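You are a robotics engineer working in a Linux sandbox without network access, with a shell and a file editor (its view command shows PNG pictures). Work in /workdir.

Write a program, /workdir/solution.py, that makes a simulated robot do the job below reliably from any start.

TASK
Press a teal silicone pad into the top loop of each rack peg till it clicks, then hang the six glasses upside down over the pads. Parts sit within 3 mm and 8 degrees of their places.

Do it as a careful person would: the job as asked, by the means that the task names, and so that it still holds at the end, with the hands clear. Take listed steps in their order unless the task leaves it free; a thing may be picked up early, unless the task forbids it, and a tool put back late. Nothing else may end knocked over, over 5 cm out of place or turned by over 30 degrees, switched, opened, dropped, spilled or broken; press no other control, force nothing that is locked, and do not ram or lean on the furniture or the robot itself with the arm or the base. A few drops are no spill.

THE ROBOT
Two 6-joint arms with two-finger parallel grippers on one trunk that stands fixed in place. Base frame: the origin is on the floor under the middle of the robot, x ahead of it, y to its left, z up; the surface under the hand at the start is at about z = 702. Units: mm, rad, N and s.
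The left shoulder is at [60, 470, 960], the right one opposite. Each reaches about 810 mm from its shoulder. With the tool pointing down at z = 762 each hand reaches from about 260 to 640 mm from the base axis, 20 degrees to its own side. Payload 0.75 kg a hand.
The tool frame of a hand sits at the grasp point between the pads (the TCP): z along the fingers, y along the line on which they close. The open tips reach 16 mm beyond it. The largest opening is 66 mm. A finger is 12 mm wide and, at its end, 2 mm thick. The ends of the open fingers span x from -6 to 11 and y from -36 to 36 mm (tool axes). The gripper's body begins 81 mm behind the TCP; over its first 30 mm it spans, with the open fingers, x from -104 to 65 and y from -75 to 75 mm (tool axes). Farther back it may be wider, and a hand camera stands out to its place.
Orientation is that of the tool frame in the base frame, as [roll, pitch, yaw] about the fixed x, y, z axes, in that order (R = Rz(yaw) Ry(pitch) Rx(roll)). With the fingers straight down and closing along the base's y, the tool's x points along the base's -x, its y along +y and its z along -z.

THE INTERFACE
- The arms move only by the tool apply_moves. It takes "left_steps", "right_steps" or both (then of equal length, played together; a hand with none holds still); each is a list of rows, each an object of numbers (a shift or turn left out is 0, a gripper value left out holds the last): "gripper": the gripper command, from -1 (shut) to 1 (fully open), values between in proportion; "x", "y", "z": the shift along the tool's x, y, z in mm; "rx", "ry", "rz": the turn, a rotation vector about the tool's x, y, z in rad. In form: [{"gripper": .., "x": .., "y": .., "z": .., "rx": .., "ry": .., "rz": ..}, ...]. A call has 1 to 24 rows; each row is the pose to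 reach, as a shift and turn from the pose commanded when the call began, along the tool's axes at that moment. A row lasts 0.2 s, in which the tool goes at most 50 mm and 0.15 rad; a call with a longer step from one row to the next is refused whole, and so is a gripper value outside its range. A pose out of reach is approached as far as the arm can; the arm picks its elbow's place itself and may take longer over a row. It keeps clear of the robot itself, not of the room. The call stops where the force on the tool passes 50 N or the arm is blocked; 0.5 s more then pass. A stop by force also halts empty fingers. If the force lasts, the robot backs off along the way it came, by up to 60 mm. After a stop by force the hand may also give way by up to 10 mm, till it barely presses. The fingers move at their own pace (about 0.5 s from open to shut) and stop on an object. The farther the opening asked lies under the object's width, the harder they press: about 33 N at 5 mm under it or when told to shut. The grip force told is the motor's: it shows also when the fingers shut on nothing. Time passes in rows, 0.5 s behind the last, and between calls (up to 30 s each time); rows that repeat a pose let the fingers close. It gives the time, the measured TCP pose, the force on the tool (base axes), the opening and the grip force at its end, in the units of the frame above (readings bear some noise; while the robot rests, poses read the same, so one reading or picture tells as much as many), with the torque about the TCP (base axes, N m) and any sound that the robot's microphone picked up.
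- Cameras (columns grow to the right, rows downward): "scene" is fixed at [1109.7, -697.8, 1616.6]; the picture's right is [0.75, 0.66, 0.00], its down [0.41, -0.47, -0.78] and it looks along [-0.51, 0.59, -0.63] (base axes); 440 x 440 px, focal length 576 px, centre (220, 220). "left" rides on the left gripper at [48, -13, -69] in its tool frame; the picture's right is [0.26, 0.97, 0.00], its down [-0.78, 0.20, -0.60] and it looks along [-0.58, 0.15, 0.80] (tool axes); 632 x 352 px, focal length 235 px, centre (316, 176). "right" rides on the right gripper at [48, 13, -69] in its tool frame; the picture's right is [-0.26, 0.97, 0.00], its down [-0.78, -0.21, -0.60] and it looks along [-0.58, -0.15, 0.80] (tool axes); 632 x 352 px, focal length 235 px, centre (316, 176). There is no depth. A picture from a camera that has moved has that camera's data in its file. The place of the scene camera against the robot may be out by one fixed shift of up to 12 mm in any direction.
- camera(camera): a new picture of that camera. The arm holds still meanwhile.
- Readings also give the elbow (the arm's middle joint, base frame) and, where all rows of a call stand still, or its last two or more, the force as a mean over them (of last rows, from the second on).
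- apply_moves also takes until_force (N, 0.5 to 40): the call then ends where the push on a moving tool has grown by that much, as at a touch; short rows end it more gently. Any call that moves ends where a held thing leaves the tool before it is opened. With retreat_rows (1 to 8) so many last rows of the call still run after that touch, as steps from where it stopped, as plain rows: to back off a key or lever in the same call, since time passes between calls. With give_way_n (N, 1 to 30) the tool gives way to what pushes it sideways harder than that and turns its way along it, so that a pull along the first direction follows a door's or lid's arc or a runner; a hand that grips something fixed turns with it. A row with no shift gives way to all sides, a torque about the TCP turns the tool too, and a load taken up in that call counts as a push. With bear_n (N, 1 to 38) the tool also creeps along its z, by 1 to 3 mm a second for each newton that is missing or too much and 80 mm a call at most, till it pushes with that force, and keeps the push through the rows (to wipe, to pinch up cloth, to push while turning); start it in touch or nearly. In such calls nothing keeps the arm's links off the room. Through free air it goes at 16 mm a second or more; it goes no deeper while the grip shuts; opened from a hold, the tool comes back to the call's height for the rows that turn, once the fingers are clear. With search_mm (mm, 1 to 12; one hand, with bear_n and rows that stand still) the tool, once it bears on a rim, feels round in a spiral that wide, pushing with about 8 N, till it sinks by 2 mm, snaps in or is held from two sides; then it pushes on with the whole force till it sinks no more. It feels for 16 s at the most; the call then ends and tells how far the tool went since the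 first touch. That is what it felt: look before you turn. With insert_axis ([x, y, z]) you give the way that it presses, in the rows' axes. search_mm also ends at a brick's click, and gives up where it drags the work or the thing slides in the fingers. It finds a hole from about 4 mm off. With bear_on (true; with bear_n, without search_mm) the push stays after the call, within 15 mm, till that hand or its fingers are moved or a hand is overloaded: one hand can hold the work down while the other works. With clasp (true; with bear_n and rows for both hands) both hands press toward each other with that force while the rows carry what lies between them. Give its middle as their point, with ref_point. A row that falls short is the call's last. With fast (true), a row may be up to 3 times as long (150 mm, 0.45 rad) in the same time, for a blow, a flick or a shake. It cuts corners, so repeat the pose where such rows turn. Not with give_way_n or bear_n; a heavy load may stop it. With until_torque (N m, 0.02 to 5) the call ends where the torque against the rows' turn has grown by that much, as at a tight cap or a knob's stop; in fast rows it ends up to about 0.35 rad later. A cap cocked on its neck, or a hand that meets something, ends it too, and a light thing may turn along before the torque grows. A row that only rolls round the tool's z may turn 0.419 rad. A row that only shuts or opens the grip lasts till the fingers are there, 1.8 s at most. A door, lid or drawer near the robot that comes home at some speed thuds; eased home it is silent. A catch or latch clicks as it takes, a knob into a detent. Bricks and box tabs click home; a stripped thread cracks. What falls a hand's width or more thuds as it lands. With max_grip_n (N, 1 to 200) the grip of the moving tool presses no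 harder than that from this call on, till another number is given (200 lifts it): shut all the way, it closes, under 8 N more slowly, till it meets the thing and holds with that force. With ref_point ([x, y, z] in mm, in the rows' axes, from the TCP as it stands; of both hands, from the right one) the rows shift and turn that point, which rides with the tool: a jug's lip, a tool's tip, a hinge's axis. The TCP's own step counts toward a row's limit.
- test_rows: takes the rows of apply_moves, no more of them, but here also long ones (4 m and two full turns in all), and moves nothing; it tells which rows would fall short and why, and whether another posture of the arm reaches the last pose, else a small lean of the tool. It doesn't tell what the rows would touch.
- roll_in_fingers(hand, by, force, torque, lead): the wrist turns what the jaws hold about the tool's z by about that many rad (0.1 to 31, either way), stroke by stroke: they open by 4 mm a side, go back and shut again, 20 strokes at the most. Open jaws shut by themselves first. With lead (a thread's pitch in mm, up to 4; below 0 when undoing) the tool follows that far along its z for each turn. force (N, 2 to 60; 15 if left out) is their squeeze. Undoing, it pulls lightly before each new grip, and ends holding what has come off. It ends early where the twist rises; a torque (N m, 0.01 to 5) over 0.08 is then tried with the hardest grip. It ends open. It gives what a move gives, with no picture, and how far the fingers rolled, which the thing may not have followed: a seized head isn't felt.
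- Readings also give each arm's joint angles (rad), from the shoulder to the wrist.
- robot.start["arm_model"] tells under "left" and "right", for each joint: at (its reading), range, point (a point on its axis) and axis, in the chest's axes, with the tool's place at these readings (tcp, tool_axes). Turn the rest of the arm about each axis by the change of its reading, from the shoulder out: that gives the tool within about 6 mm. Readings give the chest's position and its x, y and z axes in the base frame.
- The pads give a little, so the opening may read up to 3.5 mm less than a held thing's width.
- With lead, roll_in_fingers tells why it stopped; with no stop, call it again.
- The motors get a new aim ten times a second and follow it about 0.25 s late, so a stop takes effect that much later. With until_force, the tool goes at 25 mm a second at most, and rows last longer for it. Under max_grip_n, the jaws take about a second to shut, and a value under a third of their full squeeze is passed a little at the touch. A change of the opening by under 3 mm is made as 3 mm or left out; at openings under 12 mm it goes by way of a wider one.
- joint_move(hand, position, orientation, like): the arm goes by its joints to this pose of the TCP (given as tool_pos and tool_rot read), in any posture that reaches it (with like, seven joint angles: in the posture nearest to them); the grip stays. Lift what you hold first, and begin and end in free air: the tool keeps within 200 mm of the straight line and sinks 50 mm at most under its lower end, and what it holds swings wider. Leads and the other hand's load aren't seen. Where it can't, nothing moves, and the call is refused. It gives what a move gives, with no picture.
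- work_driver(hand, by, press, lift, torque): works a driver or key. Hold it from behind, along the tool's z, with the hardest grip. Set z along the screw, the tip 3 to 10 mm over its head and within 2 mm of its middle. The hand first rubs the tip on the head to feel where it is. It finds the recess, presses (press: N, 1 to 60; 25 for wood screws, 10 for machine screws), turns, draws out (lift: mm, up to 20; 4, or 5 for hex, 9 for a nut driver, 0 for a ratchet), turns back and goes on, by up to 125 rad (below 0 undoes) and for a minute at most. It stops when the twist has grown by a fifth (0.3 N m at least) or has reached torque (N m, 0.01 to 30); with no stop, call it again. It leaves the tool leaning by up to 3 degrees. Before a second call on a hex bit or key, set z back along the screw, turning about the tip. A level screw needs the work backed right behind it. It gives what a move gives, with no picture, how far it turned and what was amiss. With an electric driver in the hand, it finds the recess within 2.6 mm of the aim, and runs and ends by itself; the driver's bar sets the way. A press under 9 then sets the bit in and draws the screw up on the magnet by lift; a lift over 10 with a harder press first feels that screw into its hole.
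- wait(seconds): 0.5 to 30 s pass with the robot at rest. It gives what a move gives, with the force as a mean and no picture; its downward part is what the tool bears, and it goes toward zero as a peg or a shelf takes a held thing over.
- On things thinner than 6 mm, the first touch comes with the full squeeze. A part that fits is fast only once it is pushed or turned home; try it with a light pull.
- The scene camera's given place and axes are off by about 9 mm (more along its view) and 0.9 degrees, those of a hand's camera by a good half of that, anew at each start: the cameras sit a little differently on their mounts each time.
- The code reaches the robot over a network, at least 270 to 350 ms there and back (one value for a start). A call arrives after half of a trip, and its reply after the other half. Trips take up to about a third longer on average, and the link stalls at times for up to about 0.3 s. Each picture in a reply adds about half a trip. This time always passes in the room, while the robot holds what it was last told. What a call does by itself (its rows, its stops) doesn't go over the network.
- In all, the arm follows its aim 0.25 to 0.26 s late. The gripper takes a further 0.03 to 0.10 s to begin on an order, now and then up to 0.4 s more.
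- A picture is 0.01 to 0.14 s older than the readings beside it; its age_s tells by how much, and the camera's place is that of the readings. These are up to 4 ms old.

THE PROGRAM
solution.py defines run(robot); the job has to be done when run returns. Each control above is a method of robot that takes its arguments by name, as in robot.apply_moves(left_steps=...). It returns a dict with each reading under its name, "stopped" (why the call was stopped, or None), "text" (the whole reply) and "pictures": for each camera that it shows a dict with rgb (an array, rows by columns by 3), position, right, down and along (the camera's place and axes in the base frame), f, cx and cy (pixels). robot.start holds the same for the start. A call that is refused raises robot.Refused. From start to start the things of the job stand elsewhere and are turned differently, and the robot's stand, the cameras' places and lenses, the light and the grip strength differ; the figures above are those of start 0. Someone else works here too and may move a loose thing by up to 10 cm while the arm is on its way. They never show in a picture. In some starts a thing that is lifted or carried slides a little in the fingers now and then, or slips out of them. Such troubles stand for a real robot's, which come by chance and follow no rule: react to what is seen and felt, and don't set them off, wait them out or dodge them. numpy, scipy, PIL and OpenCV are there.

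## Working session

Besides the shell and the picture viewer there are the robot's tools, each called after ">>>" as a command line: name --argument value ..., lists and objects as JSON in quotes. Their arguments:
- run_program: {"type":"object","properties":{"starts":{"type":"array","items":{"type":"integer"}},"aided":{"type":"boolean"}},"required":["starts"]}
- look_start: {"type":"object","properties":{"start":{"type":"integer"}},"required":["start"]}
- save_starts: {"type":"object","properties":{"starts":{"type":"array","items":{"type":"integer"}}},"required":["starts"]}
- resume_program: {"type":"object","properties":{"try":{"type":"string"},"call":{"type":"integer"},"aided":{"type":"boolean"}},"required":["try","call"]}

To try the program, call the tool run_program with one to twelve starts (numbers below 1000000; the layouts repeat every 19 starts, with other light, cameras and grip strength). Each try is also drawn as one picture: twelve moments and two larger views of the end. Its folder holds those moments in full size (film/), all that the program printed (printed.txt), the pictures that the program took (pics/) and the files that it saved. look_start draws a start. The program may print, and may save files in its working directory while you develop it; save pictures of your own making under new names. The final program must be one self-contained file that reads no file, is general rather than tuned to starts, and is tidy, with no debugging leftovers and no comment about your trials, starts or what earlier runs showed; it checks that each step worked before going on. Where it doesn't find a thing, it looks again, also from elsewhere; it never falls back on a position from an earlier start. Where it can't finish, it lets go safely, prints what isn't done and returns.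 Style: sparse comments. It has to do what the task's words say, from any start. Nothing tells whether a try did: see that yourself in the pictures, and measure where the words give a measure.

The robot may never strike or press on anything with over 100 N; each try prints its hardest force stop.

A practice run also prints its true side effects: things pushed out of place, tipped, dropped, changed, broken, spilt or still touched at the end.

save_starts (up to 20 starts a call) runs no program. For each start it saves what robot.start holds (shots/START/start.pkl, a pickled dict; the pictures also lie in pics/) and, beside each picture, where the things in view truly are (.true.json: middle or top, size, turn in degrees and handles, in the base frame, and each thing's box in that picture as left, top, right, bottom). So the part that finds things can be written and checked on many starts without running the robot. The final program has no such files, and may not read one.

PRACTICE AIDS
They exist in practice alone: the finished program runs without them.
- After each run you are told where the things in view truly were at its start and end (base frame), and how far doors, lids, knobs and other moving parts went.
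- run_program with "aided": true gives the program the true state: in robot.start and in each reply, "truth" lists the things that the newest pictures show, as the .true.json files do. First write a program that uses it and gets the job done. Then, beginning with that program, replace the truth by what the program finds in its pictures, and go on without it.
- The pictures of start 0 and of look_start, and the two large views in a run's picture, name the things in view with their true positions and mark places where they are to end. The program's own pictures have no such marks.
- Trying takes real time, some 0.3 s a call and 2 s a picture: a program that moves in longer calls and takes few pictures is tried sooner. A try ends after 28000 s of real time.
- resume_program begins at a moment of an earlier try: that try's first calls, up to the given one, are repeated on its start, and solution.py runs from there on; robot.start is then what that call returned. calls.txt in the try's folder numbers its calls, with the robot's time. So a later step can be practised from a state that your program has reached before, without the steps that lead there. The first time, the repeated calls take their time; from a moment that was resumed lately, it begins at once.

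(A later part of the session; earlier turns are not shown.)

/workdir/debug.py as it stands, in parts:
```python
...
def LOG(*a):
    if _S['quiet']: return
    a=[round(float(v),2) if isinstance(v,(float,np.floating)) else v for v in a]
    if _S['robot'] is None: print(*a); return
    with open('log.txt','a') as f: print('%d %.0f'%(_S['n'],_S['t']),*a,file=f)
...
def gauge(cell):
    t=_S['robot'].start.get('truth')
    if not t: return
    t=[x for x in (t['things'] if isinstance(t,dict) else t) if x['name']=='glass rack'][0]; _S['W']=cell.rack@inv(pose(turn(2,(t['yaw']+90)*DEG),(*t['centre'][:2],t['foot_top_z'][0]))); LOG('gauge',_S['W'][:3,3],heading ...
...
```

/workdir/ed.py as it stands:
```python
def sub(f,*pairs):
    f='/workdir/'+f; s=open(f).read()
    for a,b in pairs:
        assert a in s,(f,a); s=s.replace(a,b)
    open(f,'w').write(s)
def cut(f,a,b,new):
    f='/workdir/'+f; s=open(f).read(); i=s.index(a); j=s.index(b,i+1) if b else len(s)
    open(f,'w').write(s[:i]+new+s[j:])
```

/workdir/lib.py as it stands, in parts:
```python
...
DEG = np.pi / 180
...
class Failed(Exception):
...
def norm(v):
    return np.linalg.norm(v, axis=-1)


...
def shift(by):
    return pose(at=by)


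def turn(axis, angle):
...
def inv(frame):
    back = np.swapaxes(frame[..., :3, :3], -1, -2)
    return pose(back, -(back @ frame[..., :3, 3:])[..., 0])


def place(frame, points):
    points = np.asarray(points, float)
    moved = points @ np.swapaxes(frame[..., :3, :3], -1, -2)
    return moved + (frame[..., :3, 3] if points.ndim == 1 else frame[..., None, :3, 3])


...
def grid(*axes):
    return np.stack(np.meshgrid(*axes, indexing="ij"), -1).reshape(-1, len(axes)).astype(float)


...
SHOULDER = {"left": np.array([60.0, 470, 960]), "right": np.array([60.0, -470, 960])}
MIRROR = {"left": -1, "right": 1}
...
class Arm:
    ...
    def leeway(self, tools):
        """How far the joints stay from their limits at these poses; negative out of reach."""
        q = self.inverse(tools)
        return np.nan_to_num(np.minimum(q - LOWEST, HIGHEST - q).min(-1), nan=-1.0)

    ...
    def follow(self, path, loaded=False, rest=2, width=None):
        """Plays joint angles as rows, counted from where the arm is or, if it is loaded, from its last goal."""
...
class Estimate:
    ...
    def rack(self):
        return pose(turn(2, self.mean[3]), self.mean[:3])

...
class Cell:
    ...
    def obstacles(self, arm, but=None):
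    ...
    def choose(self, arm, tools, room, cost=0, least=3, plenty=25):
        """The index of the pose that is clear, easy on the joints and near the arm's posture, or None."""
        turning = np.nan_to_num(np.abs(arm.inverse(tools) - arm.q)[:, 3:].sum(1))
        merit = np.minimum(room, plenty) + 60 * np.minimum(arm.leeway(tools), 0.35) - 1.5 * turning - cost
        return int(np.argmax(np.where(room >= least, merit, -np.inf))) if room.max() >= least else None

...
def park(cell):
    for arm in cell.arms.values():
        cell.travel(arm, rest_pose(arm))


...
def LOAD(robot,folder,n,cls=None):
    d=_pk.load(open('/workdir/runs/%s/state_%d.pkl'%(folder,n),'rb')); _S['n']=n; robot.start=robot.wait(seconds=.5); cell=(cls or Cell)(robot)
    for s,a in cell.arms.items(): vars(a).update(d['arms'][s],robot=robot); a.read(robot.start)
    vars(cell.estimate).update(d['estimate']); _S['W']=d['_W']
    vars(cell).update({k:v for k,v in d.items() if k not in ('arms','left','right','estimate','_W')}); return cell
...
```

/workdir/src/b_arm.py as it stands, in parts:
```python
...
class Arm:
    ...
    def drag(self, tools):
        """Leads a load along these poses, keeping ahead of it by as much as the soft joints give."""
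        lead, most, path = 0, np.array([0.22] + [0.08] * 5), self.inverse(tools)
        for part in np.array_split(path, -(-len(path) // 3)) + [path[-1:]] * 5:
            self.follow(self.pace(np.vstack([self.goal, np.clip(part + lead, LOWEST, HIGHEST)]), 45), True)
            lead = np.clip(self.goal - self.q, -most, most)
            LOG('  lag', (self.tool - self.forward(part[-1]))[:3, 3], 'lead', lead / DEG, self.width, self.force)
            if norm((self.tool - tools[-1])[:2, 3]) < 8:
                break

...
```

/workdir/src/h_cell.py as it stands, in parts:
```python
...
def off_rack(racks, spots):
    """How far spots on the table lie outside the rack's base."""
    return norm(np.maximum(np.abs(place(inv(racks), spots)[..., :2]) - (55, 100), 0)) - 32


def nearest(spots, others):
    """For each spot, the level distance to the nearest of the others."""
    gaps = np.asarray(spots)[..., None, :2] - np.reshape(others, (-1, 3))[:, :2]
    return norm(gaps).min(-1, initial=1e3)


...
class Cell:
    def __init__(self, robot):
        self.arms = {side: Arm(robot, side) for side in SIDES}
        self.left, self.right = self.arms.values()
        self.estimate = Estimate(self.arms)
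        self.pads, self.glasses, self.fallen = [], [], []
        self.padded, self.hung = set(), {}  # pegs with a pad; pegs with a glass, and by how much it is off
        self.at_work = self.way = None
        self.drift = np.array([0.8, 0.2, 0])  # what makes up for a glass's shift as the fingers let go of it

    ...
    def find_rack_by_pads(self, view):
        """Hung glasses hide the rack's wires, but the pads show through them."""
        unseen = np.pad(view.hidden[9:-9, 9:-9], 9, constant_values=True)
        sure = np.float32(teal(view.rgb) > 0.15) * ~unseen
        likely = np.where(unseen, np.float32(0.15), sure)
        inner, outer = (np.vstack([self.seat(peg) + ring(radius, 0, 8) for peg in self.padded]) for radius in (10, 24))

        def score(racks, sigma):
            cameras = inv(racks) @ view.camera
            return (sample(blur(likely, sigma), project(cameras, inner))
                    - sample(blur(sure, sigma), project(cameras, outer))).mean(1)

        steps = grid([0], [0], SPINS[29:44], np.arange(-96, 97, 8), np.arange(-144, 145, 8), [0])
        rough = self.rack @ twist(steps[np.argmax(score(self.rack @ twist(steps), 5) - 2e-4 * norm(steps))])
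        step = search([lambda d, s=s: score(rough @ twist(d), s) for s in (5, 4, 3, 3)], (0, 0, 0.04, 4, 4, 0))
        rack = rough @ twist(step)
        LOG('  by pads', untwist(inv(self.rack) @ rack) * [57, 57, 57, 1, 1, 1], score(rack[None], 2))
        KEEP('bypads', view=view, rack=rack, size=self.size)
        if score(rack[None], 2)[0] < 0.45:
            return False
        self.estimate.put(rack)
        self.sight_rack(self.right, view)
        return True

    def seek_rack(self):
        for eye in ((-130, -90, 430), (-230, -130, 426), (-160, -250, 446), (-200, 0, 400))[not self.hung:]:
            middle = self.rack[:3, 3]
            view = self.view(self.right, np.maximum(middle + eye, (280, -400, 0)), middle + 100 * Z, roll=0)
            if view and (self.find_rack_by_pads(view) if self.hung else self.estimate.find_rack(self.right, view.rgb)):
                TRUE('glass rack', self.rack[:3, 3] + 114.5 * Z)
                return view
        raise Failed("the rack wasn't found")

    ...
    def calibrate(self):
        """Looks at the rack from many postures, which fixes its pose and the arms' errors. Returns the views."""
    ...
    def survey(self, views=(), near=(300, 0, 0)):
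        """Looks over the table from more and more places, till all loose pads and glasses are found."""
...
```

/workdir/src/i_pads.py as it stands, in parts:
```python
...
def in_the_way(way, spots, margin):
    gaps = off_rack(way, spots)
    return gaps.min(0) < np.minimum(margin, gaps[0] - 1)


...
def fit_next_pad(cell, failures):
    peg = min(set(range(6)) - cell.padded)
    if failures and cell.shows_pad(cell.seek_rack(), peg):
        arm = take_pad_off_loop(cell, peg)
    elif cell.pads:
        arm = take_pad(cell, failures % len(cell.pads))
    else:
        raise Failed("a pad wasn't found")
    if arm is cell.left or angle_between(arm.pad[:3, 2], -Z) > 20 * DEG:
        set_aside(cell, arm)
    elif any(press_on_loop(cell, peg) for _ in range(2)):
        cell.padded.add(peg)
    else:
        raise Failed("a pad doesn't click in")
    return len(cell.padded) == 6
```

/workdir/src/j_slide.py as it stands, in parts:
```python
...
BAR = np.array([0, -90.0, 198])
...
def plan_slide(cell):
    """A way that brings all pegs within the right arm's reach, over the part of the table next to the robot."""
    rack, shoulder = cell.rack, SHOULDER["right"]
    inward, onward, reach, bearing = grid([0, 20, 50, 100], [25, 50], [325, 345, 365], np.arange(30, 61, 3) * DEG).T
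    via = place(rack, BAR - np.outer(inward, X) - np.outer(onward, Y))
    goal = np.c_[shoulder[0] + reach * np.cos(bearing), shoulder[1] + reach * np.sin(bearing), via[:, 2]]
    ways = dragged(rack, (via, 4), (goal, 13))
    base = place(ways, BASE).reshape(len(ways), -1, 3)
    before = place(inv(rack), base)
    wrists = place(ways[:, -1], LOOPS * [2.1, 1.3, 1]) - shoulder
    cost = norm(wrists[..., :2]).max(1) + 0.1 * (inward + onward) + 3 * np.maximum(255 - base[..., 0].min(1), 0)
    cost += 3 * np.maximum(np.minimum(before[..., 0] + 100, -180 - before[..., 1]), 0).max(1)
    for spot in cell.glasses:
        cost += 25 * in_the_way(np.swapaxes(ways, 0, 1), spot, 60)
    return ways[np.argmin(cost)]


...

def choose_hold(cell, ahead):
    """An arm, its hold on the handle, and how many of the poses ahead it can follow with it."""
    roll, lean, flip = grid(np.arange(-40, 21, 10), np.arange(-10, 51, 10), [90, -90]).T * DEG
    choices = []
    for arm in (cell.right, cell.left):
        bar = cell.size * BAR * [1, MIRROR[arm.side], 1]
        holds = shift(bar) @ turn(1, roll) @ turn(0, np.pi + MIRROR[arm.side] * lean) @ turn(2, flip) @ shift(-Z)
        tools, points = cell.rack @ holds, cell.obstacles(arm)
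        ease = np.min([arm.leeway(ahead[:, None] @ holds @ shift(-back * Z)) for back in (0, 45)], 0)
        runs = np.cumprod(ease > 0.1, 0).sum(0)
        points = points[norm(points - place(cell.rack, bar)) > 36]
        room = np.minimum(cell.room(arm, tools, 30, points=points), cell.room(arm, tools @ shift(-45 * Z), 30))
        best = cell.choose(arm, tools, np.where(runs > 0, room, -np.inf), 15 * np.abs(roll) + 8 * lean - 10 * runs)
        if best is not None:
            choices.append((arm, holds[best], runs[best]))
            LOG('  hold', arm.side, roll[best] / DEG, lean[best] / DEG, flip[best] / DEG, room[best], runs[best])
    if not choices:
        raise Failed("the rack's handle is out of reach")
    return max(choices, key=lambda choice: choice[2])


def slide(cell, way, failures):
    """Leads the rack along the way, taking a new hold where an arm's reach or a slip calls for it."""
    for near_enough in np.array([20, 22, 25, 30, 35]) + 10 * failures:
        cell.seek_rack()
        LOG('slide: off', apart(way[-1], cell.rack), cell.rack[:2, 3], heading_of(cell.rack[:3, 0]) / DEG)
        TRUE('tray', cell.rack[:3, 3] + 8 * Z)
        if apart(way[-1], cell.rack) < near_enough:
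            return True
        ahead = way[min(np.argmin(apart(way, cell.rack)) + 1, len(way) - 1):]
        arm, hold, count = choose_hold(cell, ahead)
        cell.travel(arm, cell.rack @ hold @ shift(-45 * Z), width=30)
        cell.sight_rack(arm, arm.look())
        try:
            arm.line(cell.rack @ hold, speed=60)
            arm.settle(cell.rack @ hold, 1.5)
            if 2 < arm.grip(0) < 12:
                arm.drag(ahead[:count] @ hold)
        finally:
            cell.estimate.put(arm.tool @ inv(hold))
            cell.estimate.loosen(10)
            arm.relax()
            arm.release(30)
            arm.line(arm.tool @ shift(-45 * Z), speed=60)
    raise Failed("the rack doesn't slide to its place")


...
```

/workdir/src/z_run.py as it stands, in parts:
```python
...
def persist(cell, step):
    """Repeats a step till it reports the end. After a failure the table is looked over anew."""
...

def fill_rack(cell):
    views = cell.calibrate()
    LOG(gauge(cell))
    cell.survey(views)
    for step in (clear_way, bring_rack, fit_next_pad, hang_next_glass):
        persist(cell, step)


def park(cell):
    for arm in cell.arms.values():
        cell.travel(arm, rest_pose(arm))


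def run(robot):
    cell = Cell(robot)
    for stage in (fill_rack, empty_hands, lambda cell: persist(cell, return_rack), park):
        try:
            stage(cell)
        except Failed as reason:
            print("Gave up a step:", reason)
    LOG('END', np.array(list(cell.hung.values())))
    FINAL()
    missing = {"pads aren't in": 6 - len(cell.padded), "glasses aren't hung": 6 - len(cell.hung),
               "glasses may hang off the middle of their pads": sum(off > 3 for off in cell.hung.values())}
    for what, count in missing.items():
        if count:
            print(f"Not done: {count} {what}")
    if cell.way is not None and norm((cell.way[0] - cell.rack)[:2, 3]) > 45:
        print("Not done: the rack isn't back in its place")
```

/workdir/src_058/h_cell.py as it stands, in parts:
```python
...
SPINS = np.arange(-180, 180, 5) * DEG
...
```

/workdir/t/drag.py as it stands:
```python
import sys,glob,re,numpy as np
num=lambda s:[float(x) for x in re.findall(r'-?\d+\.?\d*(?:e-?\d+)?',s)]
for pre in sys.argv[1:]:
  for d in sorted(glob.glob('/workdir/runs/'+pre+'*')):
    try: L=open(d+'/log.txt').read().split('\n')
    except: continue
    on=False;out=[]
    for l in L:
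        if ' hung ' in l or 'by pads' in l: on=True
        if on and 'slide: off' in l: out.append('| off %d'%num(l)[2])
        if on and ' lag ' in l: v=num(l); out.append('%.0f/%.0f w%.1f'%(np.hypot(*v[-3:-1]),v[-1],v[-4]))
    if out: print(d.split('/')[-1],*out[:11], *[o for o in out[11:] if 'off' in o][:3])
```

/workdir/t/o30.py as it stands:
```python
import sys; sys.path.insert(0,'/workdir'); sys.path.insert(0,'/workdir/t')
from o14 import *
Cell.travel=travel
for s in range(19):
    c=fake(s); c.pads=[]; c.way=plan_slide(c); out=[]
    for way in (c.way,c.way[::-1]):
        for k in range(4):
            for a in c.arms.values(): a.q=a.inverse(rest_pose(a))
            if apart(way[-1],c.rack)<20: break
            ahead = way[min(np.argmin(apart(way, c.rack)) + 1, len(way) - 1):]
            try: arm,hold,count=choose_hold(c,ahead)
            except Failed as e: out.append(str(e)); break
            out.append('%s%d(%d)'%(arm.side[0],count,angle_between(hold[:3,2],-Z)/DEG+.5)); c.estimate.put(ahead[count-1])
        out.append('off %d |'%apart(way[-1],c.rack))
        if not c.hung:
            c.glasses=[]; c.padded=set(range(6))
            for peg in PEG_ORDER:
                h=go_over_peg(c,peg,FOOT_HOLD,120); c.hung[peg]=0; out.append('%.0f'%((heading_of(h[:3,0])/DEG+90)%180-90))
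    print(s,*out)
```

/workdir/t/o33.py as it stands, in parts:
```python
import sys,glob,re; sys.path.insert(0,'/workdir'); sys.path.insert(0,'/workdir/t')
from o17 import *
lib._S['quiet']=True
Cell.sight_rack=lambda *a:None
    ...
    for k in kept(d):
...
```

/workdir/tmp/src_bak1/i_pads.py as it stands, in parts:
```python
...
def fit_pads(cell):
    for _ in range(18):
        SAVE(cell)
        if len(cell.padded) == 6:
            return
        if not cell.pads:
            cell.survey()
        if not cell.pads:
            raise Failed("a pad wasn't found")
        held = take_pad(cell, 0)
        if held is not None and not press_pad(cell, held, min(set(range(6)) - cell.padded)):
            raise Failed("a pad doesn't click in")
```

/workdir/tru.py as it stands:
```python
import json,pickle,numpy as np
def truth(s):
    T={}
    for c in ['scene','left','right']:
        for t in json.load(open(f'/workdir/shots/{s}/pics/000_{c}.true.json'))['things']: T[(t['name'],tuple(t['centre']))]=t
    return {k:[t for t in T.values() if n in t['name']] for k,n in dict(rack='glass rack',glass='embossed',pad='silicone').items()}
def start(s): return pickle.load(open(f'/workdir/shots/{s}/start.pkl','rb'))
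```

View /workdir/tmp/a.png

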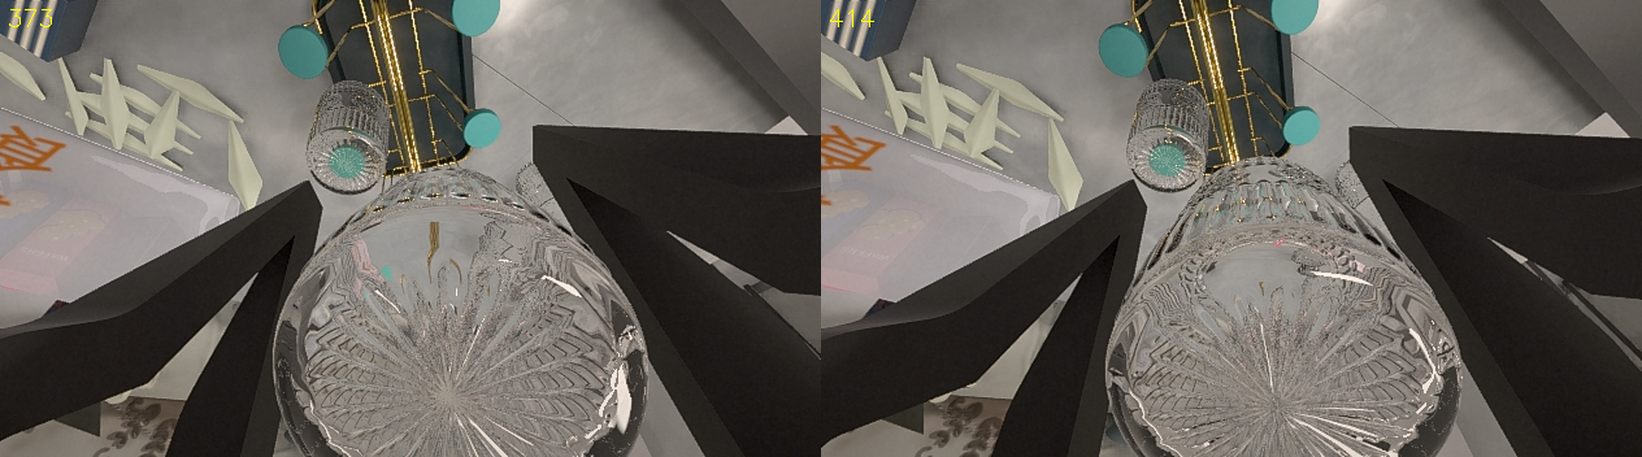

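```bash
cd /workdir && cat > tmp/p.py <<'EOF'
import sys; sys.path.insert(0,'/workdir')
from ed import *
sub('src/h_cell.py',
('''        steps = grid([0], [0], SPINS[29:44], np.arange(-96, 97, 8), np.arange(-144, 145, 8), [0])
''','''        span = 144 if self.right.glass is None else 48
        steps = grid([0], [0], SPINS[29:44], np.arange(-span, span + 1, 8), np.arange(-span, span + 1, 8), [0])
'''),
('''            middle = self.rack[:3, 3]
            view = self.view(self.right, np.maximum(middle + eye, (280, -400, 0)), middle + 100 * Z, roll=0)
''','''            middle, up = self.rack[:3, 3], 20 if self.hung and self.right.glass is None else 100
            view = self.view(self.right, np.maximum(middle + eye, (280, -400, 0)), middle + up * Z, roll=0)
'''),
("self.at_work = self.way = None","self.at_work = self.home = self.way = None"))
sub('src/j_slide.py',
('''    rack, shoulder = cell.rack, SHOULDER["right"]''','''    rack, shoulder = cell.home, SHOULDER["right"]'''))
sub('src/i_pads.py',
('''    gaps = off_rack(way, spots)
    return (gaps.min(0) > 45 + margin) & (gaps[-1] > 60 + margin) & (nearest(spots, SHOULDER["right"]) < 575 - margin)
''','''    gaps, hemmed_in = off_rack(way, spots) - margin, np.maximum(255 - spots[..., 0], 0)
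    return (gaps.min(0) > 45) & (gaps[-1] > 60 + hemmed_in) & (nearest(spots, SHOULDER["right"]) < 575 - margin)
'''),
('''    peg = min(set(range(6)) - cell.padded)
''','''    if len(cell.padded) == 6:
        return True
    peg = min(set(range(6)) - cell.padded)
'''),
('''        raise Failed("a pad doesn't click in")
    return len(cell.padded) == 6''','''        raise Failed("a pad doesn't click in")
    return False'''))
sub('src/b_arm.py',('''            if norm((self.tool - tools[-1])[:2, 3]) < 8:''','''            if norm((self.tool - tools[-1])[:2, 3]) < 8 or self.width < 2:'''))
cut('src/z_run.py','def fill_rack','def park','''def fill_rack(cell, views):
    cell.survey(views)
    for step in (clear_way, bring_rack, fit_next_pad, hang_next_glass):
        persist(cell, step)


''')
cut('src/z_run.py','def run','''    LOG('END''','''def succeeds(stage, *arguments):
    try:
        stage(*arguments)
    except Failed as reason:
        print("Broke off a step:", reason)
        return False
    return True


def work(cell):
    """The rack is drawn near to be filled. Things that it hems in there can be got at once it is back in its place."""
    first_views, cell.home = cell.calibrate(), cell.rack
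    LOG(gauge(cell))
    for views in (first_views, []):
        filled = succeeds(fill_rack, cell, views)
        succeeds(empty_hands, cell)
        persist(cell, return_rack)
        if filled:
            break


def run(robot):
    cell = Cell(robot)
    succeeds(work, cell)
    succeeds(park, cell)
''')
sub('src/z_run.py',("if cell.way is not None and norm((cell.way[0] - cell.rack)","if cell.home is not None and norm((cell.home - cell.rack)"))
EOF
python tmp/p.py && python build.py && python t/o33.py | grep -v "^[^ ]*\( [0-9.]*:[0-9],[0-9],[0-9]\)* 0.[0-9]$"; cat debug.py | sed -n '/def SAVE/,/^def CHECK/p'; ls runs/068_start12/*.pkl | tr '\n' ' ' | sed 's#runs/068_start12/##g'
```

```text
063_start17 0.69:91,6,6 0.93:8,8,8 0.9:6,6,6 0.1
063_start8 0.61:92,2,92 0.61:92,3,92 0.62:92,3,92 0.62:91,3,91 0.9:3,3,3 0.9:3,3,3 0.92:1,1,1 0.1
067_start10 0.57:x,x,x 0.9:3,4,4 0.77:4,4,3 0.1
068_start12 0.93:3,3,3 0.46:x,x,x 0.58:8,8,8 0.58:8,8,8 0.57:7,96,7 0.56:8,8,8 0.58:8,8,9 0.57:6,6,6 0.58:7,6,7 0.5:7,7,7 0.58:8,7,7 0.58:7,7,7 0.58:7,7,7 0.1
068_start18 0.75:11,11,11 0.76:2,2,2 0.85:0,0,0 0.82:3,3,3 0.8:13,13,12 0.88:15,15,14 0.1
068_start25 
def SAVE(cell,tag=''):
    robots={s:a.robot for s,a in cell.arms.items()}
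    for a in cell.arms.values(): a.robot=None
    n=_S['n']; _pk.dump(dict(vars(cell),arms={s:vars(a) for s,a in cell.arms.items()},left=0,right=0,estimate={k:v for k,v in vars(cell.estimate).items() if k!='arms'},_W=_S.get('W')),open('state_%d.pkl'%n,'wb')); LOG('SAVED',n,tag)
    for s,a in cell.arms.items(): a.robot=robots[s]
def LOAD(robot,folder,n,cls=None):
    d=_pk.load(open('/workdir/runs/%s/state_%d.pkl'%(folder,n),'rb')); _S['n']=n; robot.start=robot.wait(seconds=.5); cell=(cls or Cell)(robot)
    for s,a in cell.arms.items(): vars(a).update(d['arms'][s],robot=robot); a.read(robot.start)
    vars(cell.estimate).update(d['estimate']); _S['W']=d['_W']
    vars(cell).update({k:v for k,v in d.items() if k not in ('arms','left','right','estimate','_W')}); return cell
def gauge(cell):
    t=_S['robot'].start.get('truth')
    if not t: return
    t=[x for x in (t['things'] if isinstance(t,dict) else t) if x['name']=='glass rack'][0]; _S['W']=cell.rack@inv(pose(turn(2,(t['yaw']+90)*DEG),(*t['centre'][:2],t['foot_top_z'][0]))); LOG('gauge',_S['W'][:3,3],heading_of(_S['W'][:3,0])/DEG,'size',t['size'][0]/2.62)
def things(name=''):
    t=(_S['last'] or {}).get('truth') or []; t=t['things'] if isinstance(t,dict) else t
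    return [x for x in t if name in x['name']]
def TRUE(name,near,tag=''):
    L=things(name)
    if L:
        W=_S.get('W',np.eye(4)); t=min(L,key=lambda t:norm(place(W,t['centre'])-near)); LOG('  true',tag,name,t['centre'],'est-true',near-place(W,t['centre']),'tilt',t['tilt'],'yaw',t.get('yaw')); return t
def kept(folder):
    out=[]
    with open(folder+'/keep.pkl','rb') as f:
        while True:
            try: out.append(_pk.load(f))
            except EOFError: return out
class Spy:
    def __init__(s,r): s._r=r; s.start=r.start; s.Refused=r.Refused; _S['robot']=s; _S['last']=r.start
    def __getattr__(s,k):
        def f(**kw):
            _S['n']+=1; r=getattr(s._r,k)(**kw); _S['t']=r.get('time',_S['t'])
            if r.get('pictures'):
                _S['last']=r; _S['pads']=(_S.get('pads',[])+[t['centre'] for t in things('silicone') if t['centre'][2]>850])
            if k=='apply_moves' and _S.get('trace'):
                with open('trace.pkl','ab') as f: _pk.dump((_S['n'],kw,{a:b for a,b in r.items() if a not in('pictures','truth','text')}),f)
            if r.get('stopped') or r.get('heard'): LOG('  !',r.get('stopped'),r.get('heard'))
            for key in r:
                if 'reach' in key: LOG('  !',key,r[key])
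            return r
        return f
if 'run' in globals():
    _run=run
    def run(robot): _run(Spy(robot))
VERBOSE=False
def draw(rgb,uv,box=None,k=2,gamma=.7,r=1.):
    x0,y0,x1,y1=box or (0,0,rgb.shape[1],rgb.shape[0])
    im=cv2.warpAffine((255*(rgb/255.)**gamma).astype(np.uint8),np.array([[k,0,(.5-x0)*k-.5],[0,k,(.5-y0)*k-.5]],float),(int((x1-x0)*k),int((y1-y0)*k)),flags=cv2.INTER_CUBIC)
    for U,c in zip(uv if isinstance(uv,list) else [uv],((255,0,0),(0,255,0),(0,120,255),(255,255,0))):
        for u in U.reshape(-1,2): cv2.circle(im,tuple(np.round(((u-[x0,y0]+.5)*k-.5)*16).clip(-99999,99999).astype(int).tolist()),int(16*r),c,-1,cv2.LINE_AA,4)
    return im
def CHECK(peg,seen,off):
keep.pkl state_107.pkl state_124.pkl state_146.pkl state_171.pkl state_188.pkl state_208.pkl state_234.pkl state_262.pkl state_284.pkl state_305.pkl state_329.pkl state_372.pkl state_418.pkl state_469.pkl state_516.pkl state_564.pkl state_583.pkl state_629.pkl state_67.pkl state_673.pkl state_687.pkl state_702.pkl state_713.pkl state_728.pkl state_740.pkl state_754.pkl state_80.pkl state_94.pkl 
```

```bash
cd /workdir && cat > t/e30.py <<'EOF'
def _run(robot):
    cell=LOAD(robot,'068_start12',673); cell.home=cell.way[0]
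    succeeds(persist,cell,return_rack); park(cell)
EOF
cat t/e27.py | head -5; python build.py t/e30.py
```

```text
def _run(robot):
    cell=LOAD(robot,'058_start5',181); W=_S['W']; cell.pads=[]
    for k in range(7):
        robot.camera(camera='scene'); T=things('emboss'); LOG([(*t['centre'][:2],t['tilt']) for t in T])
        cell.glasses=[np.r_[place(W,t['centre'])[:2],cell.table] for t in T if t['tilt']<30]; cell.fallen=[]
```

>>> resume_program --try "068_start12" --call 673 --aided true

```text
start 12: the program ran to its end; ended at 1793 s after 128 calls; force stops 0; side effects: none; picture: runs/069_start12/film.png
truly, at the start (base frame, mm): embossed glass middle [375.0, 415.0, 748.0], turned -102.0 degrees; embossed glass middle [510.0, 428.0, 748.0], turned -69.0 degrees; embossed glass middle [401.0, 299.0, 748.0], turned 99.0 degrees; embossed glass middle [557.0, 191.0, 748.0], turned 30.0 degrees; embossed glass middle [520.0, 316.0, 748.0], turned -84.0 degrees; embossed glass middle [758.0, 328.0, 748.0], turned -66.0 degrees; silicone pad middle [624.0, -192.0, 704.0], turned -137.0 degrees; silicone pad middle [509.0, -183.0, 704.0], turned 108.0 degrees; silicone pad middle [404.0, -7.0, 704.0], turned 83.0 degrees; silicone pad middle [584.0, -353.0, 704.0], turned 80.0 degrees; silicone pad middle [450.0, -90.0, 704.0], turned -59.0 degrees; silicone pad middle [476.0, -311.0, 704.0], turned -98.0 degrees; glass rack middle [593.0, 11.0, 811.0], turned -78.0 degrees; drip tray middle [593.0, 11.0, 704.0], turned -78.0 degrees
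truly, at the end (base frame, mm): embossed glass middle [660.0, 1.0, 831.0], turned -96.0 degrees; embossed glass middle [642.0, 89.0, 831.0], turned -130.0 degrees; embossed glass middle [534.0, -24.0, 831.0], turned -134.0 degrees; embossed glass middle [514.0, 64.0, 831.0], turned 57.0 degrees; embossed glass middle [675.0, -90.0, 831.0], turned -88.0 degrees; embossed glass middle [552.0, -118.0, 831.0], turned 112.0 degrees; silicone pad middle [535.0, -36.0, 866.0], turned 179.0 degrees; silicone pad middle [679.0, -102.0, 866.0], turned 72.0 degrees; silicone pad middle [660.0, -11.0, 866.0], turned 134.0 degrees; silicone pad middle [553.0, -127.0, 866.0], turned 3.0 degrees; silicone pad middle [516.0, 57.0, 866.0], turned -99.0 degrees
truly, parts that move: tea box flap turns from 0 (shut) to 160 (open) degrees: 134.4 at the start, 134.4 to 134.4 on the way, 134.4 at the end; left table drawer slides from 0 (shut) to 440 (open) mm: 0 at the start, 0 to 0 on the way, 0 at the end
```

```bash
cd /workdir && ./L 069
```

```text
/workdir/runs/069_start12
677 1519 by pads [0. 0. 0.47 -1.57 2.07 0. ] [0.79]
677 1519 true glass rack [384.0, -227.0, 811.0] est-true [1.39 2.17 -4.49] tilt 0 yaw -120.0
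677 1519 slide: off 410.49 [382.9 -227.66] -30.2
677 1519 true tray [384.0, -227.0, 704.0] est-true [1.39 2.17 -3.99] tilt 0 yaw -120.0
677 1519 hold right -30.0 0.0 90.0 7.77 15
677 1519 hold left -40.0 20.0 -90.0 3.56 15
684 1534 lag [-4.38 -10.62 -7.94] lead [0.57 -0.5 -1.01 -0.3 -0.85 -0.1 ] 4.8 [-11.8 -14.4 -4.4]
685 1538 lag [3.97 -5.22 2.94] lead [1.19 -0.39 -0.7 0.08 -1.52 -0.03] 4.1 [-11.4 -16.4 -2.4]
686 1541 lag [7.96 -6.31 0.01] lead [2.38 -0.48 -0.61 0.28 -0.79 -0.62] 0.0 [-5.6 -14. -1.5]
691 1550 by pads [0. 0. 7.54 -19.26 -91.92 0. ] [0.73]
691 1550 true glass rack [465.0, -168.0, 811.0] est-true [1.49 1.29 -4.49] tilt 0 yaw -103.0
691 1550 slide: off 277.65 [464.26 -169.9 ] -13.49
691 1550 true tray [464.0, -168.0, 704.0] est-true [2.49 1.28 -3.99] tilt 0 yaw -103.0
691 1550 hold right -30.0 0.0 90.0 7.77 10
691 1550 hold left -30.0 30.0 -90.0 7.58 10
696 1564 lag [-2.33 -15.92 -8.28] lead [1.07 -0.2 -1.15 -0.39 -1.37 0.29] 5.2 [-12.9 -15.1 -0.4]
697 1568 lag [12.72 -9.01 7.94] lead [2.64 0.15 -0.41 -0.13 -1.08 -0.45] 0.8 [-10.6 -16.7 0.9]
702 1578 by pads [0. 0. 8.27 -18.29 -78.13 0. ] [0.8]
702 1578 true glass rack [505.0, -127.0, 811.0] est-true [2.9 0.82 -4.27] tilt 0 yaw -98.0
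702 1578 slide: off 209.01 [505.86 -129.54] -8.48
702 1578 true tray [505.0, -126.0, 704.0] est-true [2.9 -0.18 -3.77] tilt 0 yaw -98.0
702 1578 hold right -30.0 0.0 90.0 7.75 7
702 1578 hold left -30.0 20.0 -90.0 8.24 7
710 1597 lag [0.15 -19.72 -9.76] lead [1.3 0.19 -2.12 0.49 -0.59 -0.62] 4.7 [-15.1 -18.2 -0.3]
711 1600 lag [9.18 -10.55 3.63] lead [2.55 0.23 -1.55 0.67 -0.99 0.06] 4.4 [-13.4 -18.9 0.8]
712 1604 lag [16.15 -18.17 5.49] lead [4.37 0.51 -1.5 1.75 -0.21 0.63] 3.1 [-13.5 -22.9 -1.2]
713 1607 lag [12.31 -14.39 0.6 ] lead [5.91 0.39 -1.33 2.1 0.28 -0.29] 2.4 [7. -9.5 2.7]
714 1609 ! stopped in row 7 (right hand): the arm was blocked; the commanded pose is now the measured one None
717 1615 FAILED the right arm was stopped in row 7 (right hand): the arm was blocked; the commanded pose is now the measured one
720 1621 by pads [0. 0. 8.86 -16.15 -40.27 0. ] [0.78]
720 1621 true glass rack [598.0, -59.0, 811.0] est-true [3.23 0.72 -4.27] tilt 0 yaw -73.0
720 1621 survey 0 pads [] glasses []
722 1624 by pads [0. 0. -0.27 -1.8 -0.88 0. ] [0.85]
722 1624 true glass rack [598.0, -59.0, 811.0] est-true [1.76 -0.64 -4.27] tilt 0 yaw -73.0
722 1624 slide: off 79.62 [598.02 -63.42] 16.55
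722 1624 true tray [597.0, -59.0, 704.0] est-true [2.76 -0.65 -3.77] tilt 0 yaw -73.0
722 1624 hold right -20.0 20.0 -90.0 9.85 1
722 1624 hold left -10.0 40.0 -90.0 10.02 1
733 1647 lag [25. -47.97 -3. ] lead [4.29 0.71 -1.36 1.3 -0.59 1.28] 4.7 [-12.5 -19. 0.4]
734 1650 lag [6.83 -7.29 -1.38] lead [5.01 0.43 -1.09 1.7 -0.27 0.52] 1.6 [4.6 -9. -0.3]
739 1660 by pads [0. 0. 5.06 -14.86 -58.01 0. ] [0.86]
739 1660 true glass rack [596.0, -56.0, 811.0] est-true [2.71 0.45 -4.27] tilt 0 yaw -75.0
739 1660 slide: off 73.24 [596.98 -59.32] 15.36
739 1660 true tray [596.0, -56.0, 704.0] est-true [2.71 0.45 -3.77] tilt 0 yaw -75.0
739 1660 hold right -20.0 20.0 -90.0 9.85 1
739 1660 hold left -10.0 40.0 -90.0 10.02 1
747 1677 lag [22.8 -42.61 -2.08] lead [3.76 0.72 -1.29 1.39 -0.39 1.17] 5.4 [-18.7 -19.6 -0.6]
748 1680 lag [10.36 -4.99 -2.44] lead [4.45 -1.61 2.71 1.95 -1.24 -0.88] 1.9 [-6.9 -14.6 -3.4]
753 1689 by pads [0. 0. 7.39 -14.56 -59.88 0. ] [0.94]
753 1689 true glass rack [602.0, -54.0, 811.0] est-true [1.39 0.85 -4.27] tilt 0 yaw -73.0
753 1689 slide: off 73.64 [601.67 -56.95] 16.81
753 1689 true tray [602.0, -53.0, 704.0] est-true [1.39 -0.15 -3.77] tilt 0 yaw -73.0
753 1689 hold right -30.0 0.0 -90.0 7.75 1
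753 1689 hold left 0.0 50.0 90.0 11.49 1
760 1705 lag [27.95 -49.86 -3.15] lead [4.52 -0.32 0.36 1.05 -1.5 2.09] 5.3 [-12.6 -21.3 -0.2]
761 1708 lag [14.08 -18.87 -0.95] lead [6.42 -0.47 0.4 1.5 -1.21 1.17] 3.4 [17.2 -2.1 1.4]
762 1711 ! stopped in row 7 (right hand): the arm was blocked; the commanded pose is now the measured one None
765 1716 FAILED the right arm was stopped in row 7 (right hand): the arm was blocked; the commanded pose is now the measured one
767 1720 by pads [0. 0. 6.11 -14.91 -44.53 0. ] [0.88]
767 1720 true glass rack [600.0, -51.0, 811.0] est-true [2.98 1.12 -4.27] tilt 0 yaw -74.0
767 1720 survey 0 pads [] glasses []
769 1723 by pads [0. 0. -0.56 -0.51 0.54 0. ] [0.86]
769 1723 true glass rack [600.0, -51.0, 811.0] est-true [2.34 1.51 -4.27] tilt 0 yaw -74.0
769 1723 slide: off 66.65 [600.63 -53.28] 15.02
769 1723 true tray [600.0, -50.0, 704.0] est-true [2.34 0.51 -3.77] tilt 0 yaw -75.0
769 1723 hold right -20.0 20.0 -90.0 9.85 1
769 1723 hold left -10.0 40.0 -90.0 10.02 1
775 1737 lag [16. -28.97 -14.24] lead [2.49 -2.25 2.49 1.45 -2.23 0.3 ] 4.6 [-12.4 -15.1 -4.6]
776 1740 lag [12.13 -22.47 -9.46] lead [4.43 -1.75 0.05 2.26 -0.94 0.28] 4.6 [8.7 -7.3 -6.5]
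777 1742 lag [2.61 2.85 10.86] lead [4.37 -1. 0.13 2.02 -0.05 -0.55] 4.3 [17. 0.6 2.2]
782 1752 by pads [0. 0. 2.04 -7.24 -50.71 0. ] [0.95]
782 1752 true glass rack [602.0, -33.0, 811.0] est-true [0.99 0.55 -4.27] tilt 0 yaw -76.0
782 1752 slide: off 46.41 [601.36 -36.25] 12.92
782 1752 true tray [601.0, -34.0, 704.0] est-true [2. 1.54 -3.77] tilt 0 yaw -76.0
782 1752 hold right -30.0 0.0 -90.0 7.75 1
782 1752 hold left 0.0 50.0 90.0 11.49 1
790 1769 lag [16.95 -36.93 -7.54] lead [3.2 0.05 -0.99 0.61 -1.12 1.11] 5.3 [-17.2 -22.1 -0.1]
791 1772 lag [5.5 -8.54 -4.65] lead [3.98 -0.41 -0.89 0.92 -1.2 -0.24] 4.6 [-3.7 -13.6 -0.1]
792 1774 lag [3.98 -3.68 -0.22] lead [4.39 -0.6 -0.65 1.13 -1.01 -0.91] 4.6 [1.2 -9.7 -8.7]
797 1784 by pads [0. 0. 0.33 -6.38 -22.86 0. ] [0.83]
797 1784 true glass rack [596.0, -15.0, 811.0] est-true [1.39 0.02 -4.27] tilt 0 yaw -79.0
797 1784 slide: off 27.51 [595.84 -18.75] 11.14
797 1784 true tray [596.0, -16.0, 704.0] est-true [1.4 1.02 -3.77] tilt 0 yaw -79.0
```

```bash
cd /workdir && sed -n '/^def CHECK/,$p' debug.py; grep "FINAL" runs/06[3-8]*/log.txt | cut -c1-220; ./L 068_start21 | awk '$1>=760'; ./L 068_start32 | awk '$1>=697'
```

```text
def CHECK(peg,seen,off):
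    G=things('embossed'); W=_S.get('W')
    if not G or W is None or not _S.get('pads'): return
    g=min(G,key=lambda t:norm((place(W,t['centre'])-seen[:3,3])[:2])); p=min(_S['pads'][::-1],key=lambda p:round(norm(np.subtract(p,g['centre'])[:2])/30))
    d=(W[:3,:3]@np.subtract(p,g['centre'])*[1,1,0])@seen[:3,:2]
    LOG('  TRUEOFF',peg,d,'err',None if off is None else off@seen[:3,:2]-d,'tilt',g['tilt'],'rack',[(*t['centre'][:2],t['yaw']) for t in things('glass rack')])
def FINAL():
    pass
760 1689 by pads [0. 0. 0.1 -0.56 0.51 0. ] [0.92]
760 1689 true glass rack [374.0, -216.0, 823.0] est-true [0.66 -1.15 0.63] tilt 0 yaw -105.0
760 1689 slide: off 455.19 [370.2 -217.55] -15.95
760 1689 true tray [374.0, -215.0, 717.0] est-true [0.65 -2.15 0.13] tilt 0 yaw -105.0
760 1689 hold right 0.0 50.0 -90.0 10.2 14
760 1689 hold left -20.0 30.0 -90.0 9.79 15
769 1710 lag [-18.8 -16.26 0.88] lead [-2.16 -0.44 0.79 -0.34 0.08 0.12] 7.0 [8.7 -18.7 0.5]
770 1714 lag [-1.33 0.49 0.92] lead [-2.21 -0.35 1. 0.1 -0.66 -0.28] 7.0 [8.1 -14.6 -0.2]
771 1718 lag [0.21 1.99 0.57] lead [-1.96 -0.16 0.78 -0.17 -0.81 0.21] 7.0 [8. -11.6 -0.8]
772 1721 lag [2.24 2.53 0.41] lead [-1.68 -0.1 0.78 0.08 -0.59 -0.05] 7.0 [8.7 -8.9 0.5]
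773 1726 lag [-3.36 -3.38 -0.21] lead [-2.12 0. 0.67 -0.12 -0.89 1.17] 8.0 [7.4 -7.2 1.4]
779 1740 by pads [0. 0. -7.64 -16.07 -0.42 0. ] [0.79]
779 1740 true glass rack [501.0, 131.0, 823.0] est-true [-0.34 -0.6 0.63] tilt 0 yaw -82.0
779 1740 slide: off 43.6 [501.18 128.14] 8.07
779 1740 true tray [502.0, 130.0, 717.0] est-true [-1.32 0.42 0.13] tilt 0 yaw -83.0
779 1740 hold right -30.0 30.0 -90.0 4.24 1
779 1740 hold left 0.0 -10.0 -90.0 13.37 1
785 1753 lag [-0.84 -0.57 -0.11] lead [0.05 0.52 -1.08 -0.43 0.51 0.07] 7.7 [-16.5 -13.4 0.5]
790 1761 by pads [0. 0. -1.84 2.74 -2.03 0. ] [0.9]
790 1761 true glass rack [522.0, 138.0, 823.0] est-true [0.59 -0.77 0.63] tilt 0 yaw -74.0
790 1761 slide: off 6.9 [523.2 134.66] 15.14
790 1761 true tray [522.0, 137.0, 717.0] est-true [0.6 0.23 0.13] tilt 0 yaw -75.0
794 1771 END [0.91 0.77 1.16 0.74 0.79 1.07]
697 1525 by pads [0. 0. -0.1 0.03 1.12 0. ] [0.93]
697 1525 true glass rack [365.0, -220.0, 818.0] est-true [0.33 1.3 0.29] tilt 0 yaw -108.0
697 1525 slide: off 434.0 [367.22 -221.79] -18.65
697 1525 true tray [367.0, -219.0, 713.0] est-true [-1.67 0.3 -1.21] tilt 0 yaw -108.0
697 1525 hold right 0.0 40.0 -90.0 10.65 14
697 1525 hold left -20.0 40.0 -90.0 8.65 15
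703 1542 lag [-14.42 -10.91 -3.6 ] lead [-1.53 -0.44 -0.02 -0.75 0.4 0.82] 6.8 [8. -15.2 -1.7]
704 1546 lag [4.1 6.23 -3.1 ] lead [-0.93 -0.35 -0.59 -0.43 0.68 0.31] 6.8 [8.7 -8.7 -3.2]
705 1549 lag [0.28 0.41 -2.92] lead [-0.77 -0.79 -0.42 -0.72 0.37 1.07] 6.8 [8.6 -8.1 -5.9]
706 1552 lag [-1.25 2.29 -2.89] lead [-0.64 -0.75 -0.98 -0.69 0.54 1.31] 6.8 [11. -6.9 -7. ]
707 1557 lag [-1.45 -2.36 -2.84] lead [-0.8 -1.21 -0.7 -0.64 0.02 1.67] 6.8 [8.8 -3.3 -8.6]
713 1571 by pads [0. 0. -4.48 -7.08 -0.61 0. ] [0.77]
713 1571 true glass rack [525.0, 106.0, 818.0] est-true [0.41 0. 0.29] tilt 0 yaw -84.0
713 1571 slide: off 24.43 [527.04 103.04] 5.74
713 1571 true tray [526.0, 104.0, 713.0] est-true [-0.59 2. -1.21] tilt 0 yaw -85.0
713 1571 hold right -20.0 30.0 -90.0 8.16 1
713 1571 hold left 0.0 -10.0 -90.0 12.91 1
723 1590 lag [-3.31 -1.42 -3.59] lead [-0.09 0.94 -2.28 -0.07 0.52 -0.48] 7.2 [-15.7 -11. -1.6]
728 1598 by pads [0. 0. -1.39 4.36 0.56 0. ] [0.91]
728 1598 true glass rack [534.0, 108.0, 818.0] est-true [0.32 0.73 0.29] tilt 0 yaw -80.0
728 1598 slide: off 7.16 [535.95 105.78] 9.18
728 1598 true tray [534.0, 106.0, 713.0] est-true [0.32 2.73 -1.21] tilt 0 yaw -81.0
732 1607 END [1.17 0.35 0.52 0.36 0.45 0.85]
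```

```bash
cd /workdir && sed -i 's/on=False;out=\[\]/on=True;out=[]/; s/ w%.1f//; s/,v\[-1\],v\[-4\])/,v[-1])/; s/out\[:11\]/out[:14]/' t/drag.py && python t/drag.py 055_start4 063 067 068 | cut -c1-170; python - <<'EOF'
import sys; sys.path.insert(0,'/workdir'); sys.path.insert(0,'/workdir/t')
from tru import truth
T=truth(12); print(T['rack'][0]); print(T['glass'][0]); print(T.keys())
EOF
```

```text
055_start4 | off 386 19/1 14/-1 12/0 10/-0 9/-0 | off 11 | off 388 20/-4 21/-6 24/-6 24/-8 28/-7 | off 33 | off 33 | off 35 | off 36
063_start0 | off 389 13/-0 13/0 10/-0 8/0 9/-0 | off 9 | off 385 15/3 15/-0 16/-2 20/-3 24/-5 | off 8 | off 8
063_start14 | off 383 11/-0 10/0 7/-0 9/-0 7/-0 | off 14 | off 376 10/2 11/3 12/2 12/2 19/0 | off 5 | off 5
063_start17 | off 392 12/0 10/-1 10/0 8/1 8/-1 | off 13 | off 390 10/3 12/1 14/0 16/-2 21/-3 | off 10 | off 10
063_start8 | off 284 18/1 15/-0 11/-0 11/-0 10/-0 | off 3 | off 282 13/4 14/0 16/-1 18/-4 20/-5 | off 1 | off 1
067_start0 | off 388 11/-2 11/-2 11/-4 9/0 5/-1 | off 11 | off 387 17/8 20/7 20/8 20/6 23/6 20/4 | off 9
067_start10 | off 413 14/-0 12/-0 9/0 10/-0 8/1 | off 8 | off 396 10/4 14/2 14/1 17/-1 23/-1 | off 9 | off 9
067_start11 | off 342 13/0 11/0 10/0 8/-5 8/-4 | off 3 | off 338 11/-2 11/-6 13/-6 16/-9 21/-10 | off 4 | off 4
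067_start5 | off 426 13/0 12/0 10/0 8/0 7/-0 | off 11 | off 420 15/2 17/0 18/-2 20/-5 21/-6 | off 5 | off 5
067_start7 | off 336 15/-1 13/-2 9/-3 11/-4 7/0 | off 4 | off 340 15/1 13/1 18/-3 2/-2 24/-5 23/-2 | off 6
067_start8 | off 283 18/-0 14/0 11/0 9/0 9/-1 | off 6 | off 287 21/0 21/-4 20/-7 23/-12 27/-10 4/-8 | off 7
068_start12 | off 413 9/-2 12/-4 10/-6 9/-6 8/-6 | off 18 | off 410 20/0 22/2 21/0 | off 251 | off 250 | off 250 | off 251 | off 250 | off 250
068_start15 | off 411 13/0 10/-0 10/-0 7/-4 7/-1 | off 10 | off 414 11/2 13/-2 15/-4 16/-4 22/-5 | off 6 | off 6
068_start16 | off 363 9/-1 11/-3 6/-5 10/-5 9/1 | off 9 | off 366 11/4 11/2 12/0 13/-1 19/-2 | off 3 | off 3
068_start18 | off 330 11/-0 11/0 10/1 10/-4 9/-4 | off 5 | off 328 15/-1 11/-4 15/-10 18/-12 27/-12 | off 6 | off 6
068_start20 | off 271 12/-1 11/-1 12/-1 9/0 10/-0 | off 1 | off 254 19/3 21/-1 20/-2 16/-4 22/-9 23/-10 | off 8
068_start21 | off 463 15/-2 11/-0 9/-1 7/-0 7/-0 | off 8 | off 455 21/0 17/-0 14/-1 12/0 10/1 | off 43 | off 43 | off 6
068_start25 | off 459 12/-1 13/-1 9/0 9/-0 8/0 | off 9 | off 455 18/-1 16/-2 13/-3 12/-4 6/-2 | off 15 | off 15
068_start32 | off 434 9/-1 11/-2 9/-3 8/-0 7/-0 | off 12 | off 434 17/-2 12/-3 12/-6 13/-7 9/-9 | off 24 | off 24 | off 7
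{'name': 'glass rack', 'centre': [593.0, 11.0, 811.0], 'size': [262.0, 171.0, 229.0], 'yaw': -78.0, 'tilt': 0, 'foot_top_z': [696.0, 925.0], 'handles': [[593.0, 11.0, 921.0]], 'box': [354, 108, 540, 273]}
{'name': 'embossed glass', 'centre': [375.0, 415.0, 748.0], 'size': [83.0, 83.0, 104.0], 'yaw': -102.0, 'tilt': 0, 'foot_top_z': [696.0, 800.0]}
dict_keys(['rack', 'glass', 'pad'])
```

```bash
cd /workdir && cat > tmp/p.py <<'EOF'
import sys; sys.path.insert(0,'/workdir')
from ed import *
cut('src/j_slide.py','def choose_hold','def slide','''def choose_hold(cell, ahead):
    """An arm, its hold on the handle, at the leading end if it can, and how many of the poses ahead it can follow."""
    roll, lean, flip = grid(np.arange(-30, 21, 10), np.arange(-10, 51, 10), [90, -90]).T * DEG
    ends, points, choices = cell.size * np.array([BAR, BAR * [1, -1, 1]]), None, []
    x, y, _ = place(inv(cell.rack) @ ahead[-1], ends).T
    for bar in ends[np.argsort(y * [1, -1] - np.abs(x))]:
        for arm in (cell.right, cell.left):
            holds = shift(bar) @ turn(1, roll) @ turn(0, np.pi + MIRROR[arm.side] * lean) @ turn(2, flip) @ shift(-Z)
            tools, points = cell.rack @ holds, cell.obstacles(arm)
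            ease = np.min([arm.leeway(ahead[:, None] @ holds @ shift(-back * Z)) for back in (0, 45)], 0)
            runs = np.cumprod(ease > 0.1, 0).sum(0)
            points = points[norm(points - place(cell.rack, bar)) > 36]
            room = np.minimum(cell.room(arm, tools, 30, points=points), cell.room(arm, tools @ shift(-45 * Z), 30))
            cost = 15 * np.abs(roll) + 8 * lean - 10 * runs
            best = cell.choose(arm, tools, np.where(runs > 0, room, -np.inf), cost, least=6)
            if best is not None:
                choices.append((arm, holds[best], runs[best]))
                LOG('  hold', arm.side, bar[1], roll[best] / DEG, lean[best] / DEG, flip[best] / DEG, room[best], runs[best])
        if choices:
            return max(choices, key=lambda choice: choice[2])
    raise Failed("the rack's handle is out of reach")


''')
sub('src/j_slide.py',("ends, points, choices = cell.size * np.array([BAR, BAR * [1, -1, 1]]), None, []","ends, choices = cell.size * np.array([BAR, BAR * [1, -1, 1]]), []"))
EOF
python tmp/p.py && python build.py && sed -i "s/out.append('%s%d(%d)'%(arm.side\[0\],count,angle_between(hold\[:3,2\],-Z)\/DEG+.5))/out.append('%s%s%d(%d,%d)'%(arm.side[0],'NF'[int(hold[1,3]>0)],count,np.arctan2(hold[0,2],-hold[2,2])\/DEG*1.001,np.arcsin(hold[1,2])\/DEG*1.001))/; s/; out.append('%.0f'%((heading_of.*//" t/o30.py && python t/o30.py
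```

```text
Traceback (most recent call last):
  File "/workdir/t/o30.py", line 5, in <module>
    c=fake(s); c.pads=[]; c.way=plan_slide(c); out=[]
                                ~~~~~~~~~~^^^
  File "/workdir/lib.py", line 1409, in plan_slide
    via = place(rack, BAR - np.outer(inward, X) - np.outer(onward, Y))
  File "/workdir/lib.py", line 59, in place
    moved = points @ np.swapaxes(frame[..., :3, :3], -1, -2)
                                 ~~~~~^^^^^^^^^^^^^
TypeError: 'NoneType' object is not subscriptable
```

```bash
cd /workdir && sed -i 's/^    return c$/    c.home=c.rack; return c/' t/o6.py && python t/o30.py
```

```text
0 rN15(30,0) off 0 | lF15(30,-40) off 0 |
1 rN15(0,10) off 0 | rF15(30,20) off 0 |
2 lN8(30,-20) rN7(0,0) off 0 | lF15(20,-40) off 0 |
3 rN15(10,0) off 0 | rF15(20,20) off 0 |
4 rN15(30,0) off 0 | lF15(30,-10) off 0 |
5 rN15(30,10) off 0 | lF15(30,-50) off 0 |
6 lF13(30,-20) rN2(0,0) off 0 | rF7(20,20) lF8(20,-20) off 0 |
7 rN15(20,0) off 0 | rF14(30,20) off 13 |
8 rN15(0,0) off 0 | rF15(20,10) off 0 |
9 rN15(0,0) off 0 | rF15(10,20) off 0 |
10 rN15(30,10) off 0 | lF15(30,-30) off 0 |
11 rN15(10,10) off 0 | rF14(30,20) rN1(20,-10) off 0 |
12 rN15(30,10) off 0 | rF10(30,20) lF5(20,-20) off 0 |
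13 rN15(30,20) off 0 | lF15(30,-40) off 0 |
14 rN15(30,10) off 0 | rF10(30,20) lF5(20,-10) off 0 |
15 rN15(30,0) off 0 | rF11(30,20) lF4(30,-10) off 0 |
16 rN15(30,0) off 0 | lF15(30,-20) off 0 |
17 rN15(30,0) off 0 | lF15(30,-30) off 0 |
18 rN15(20,0) off 0 | rF14(30,20) rN1(10,0) off 0 |
```

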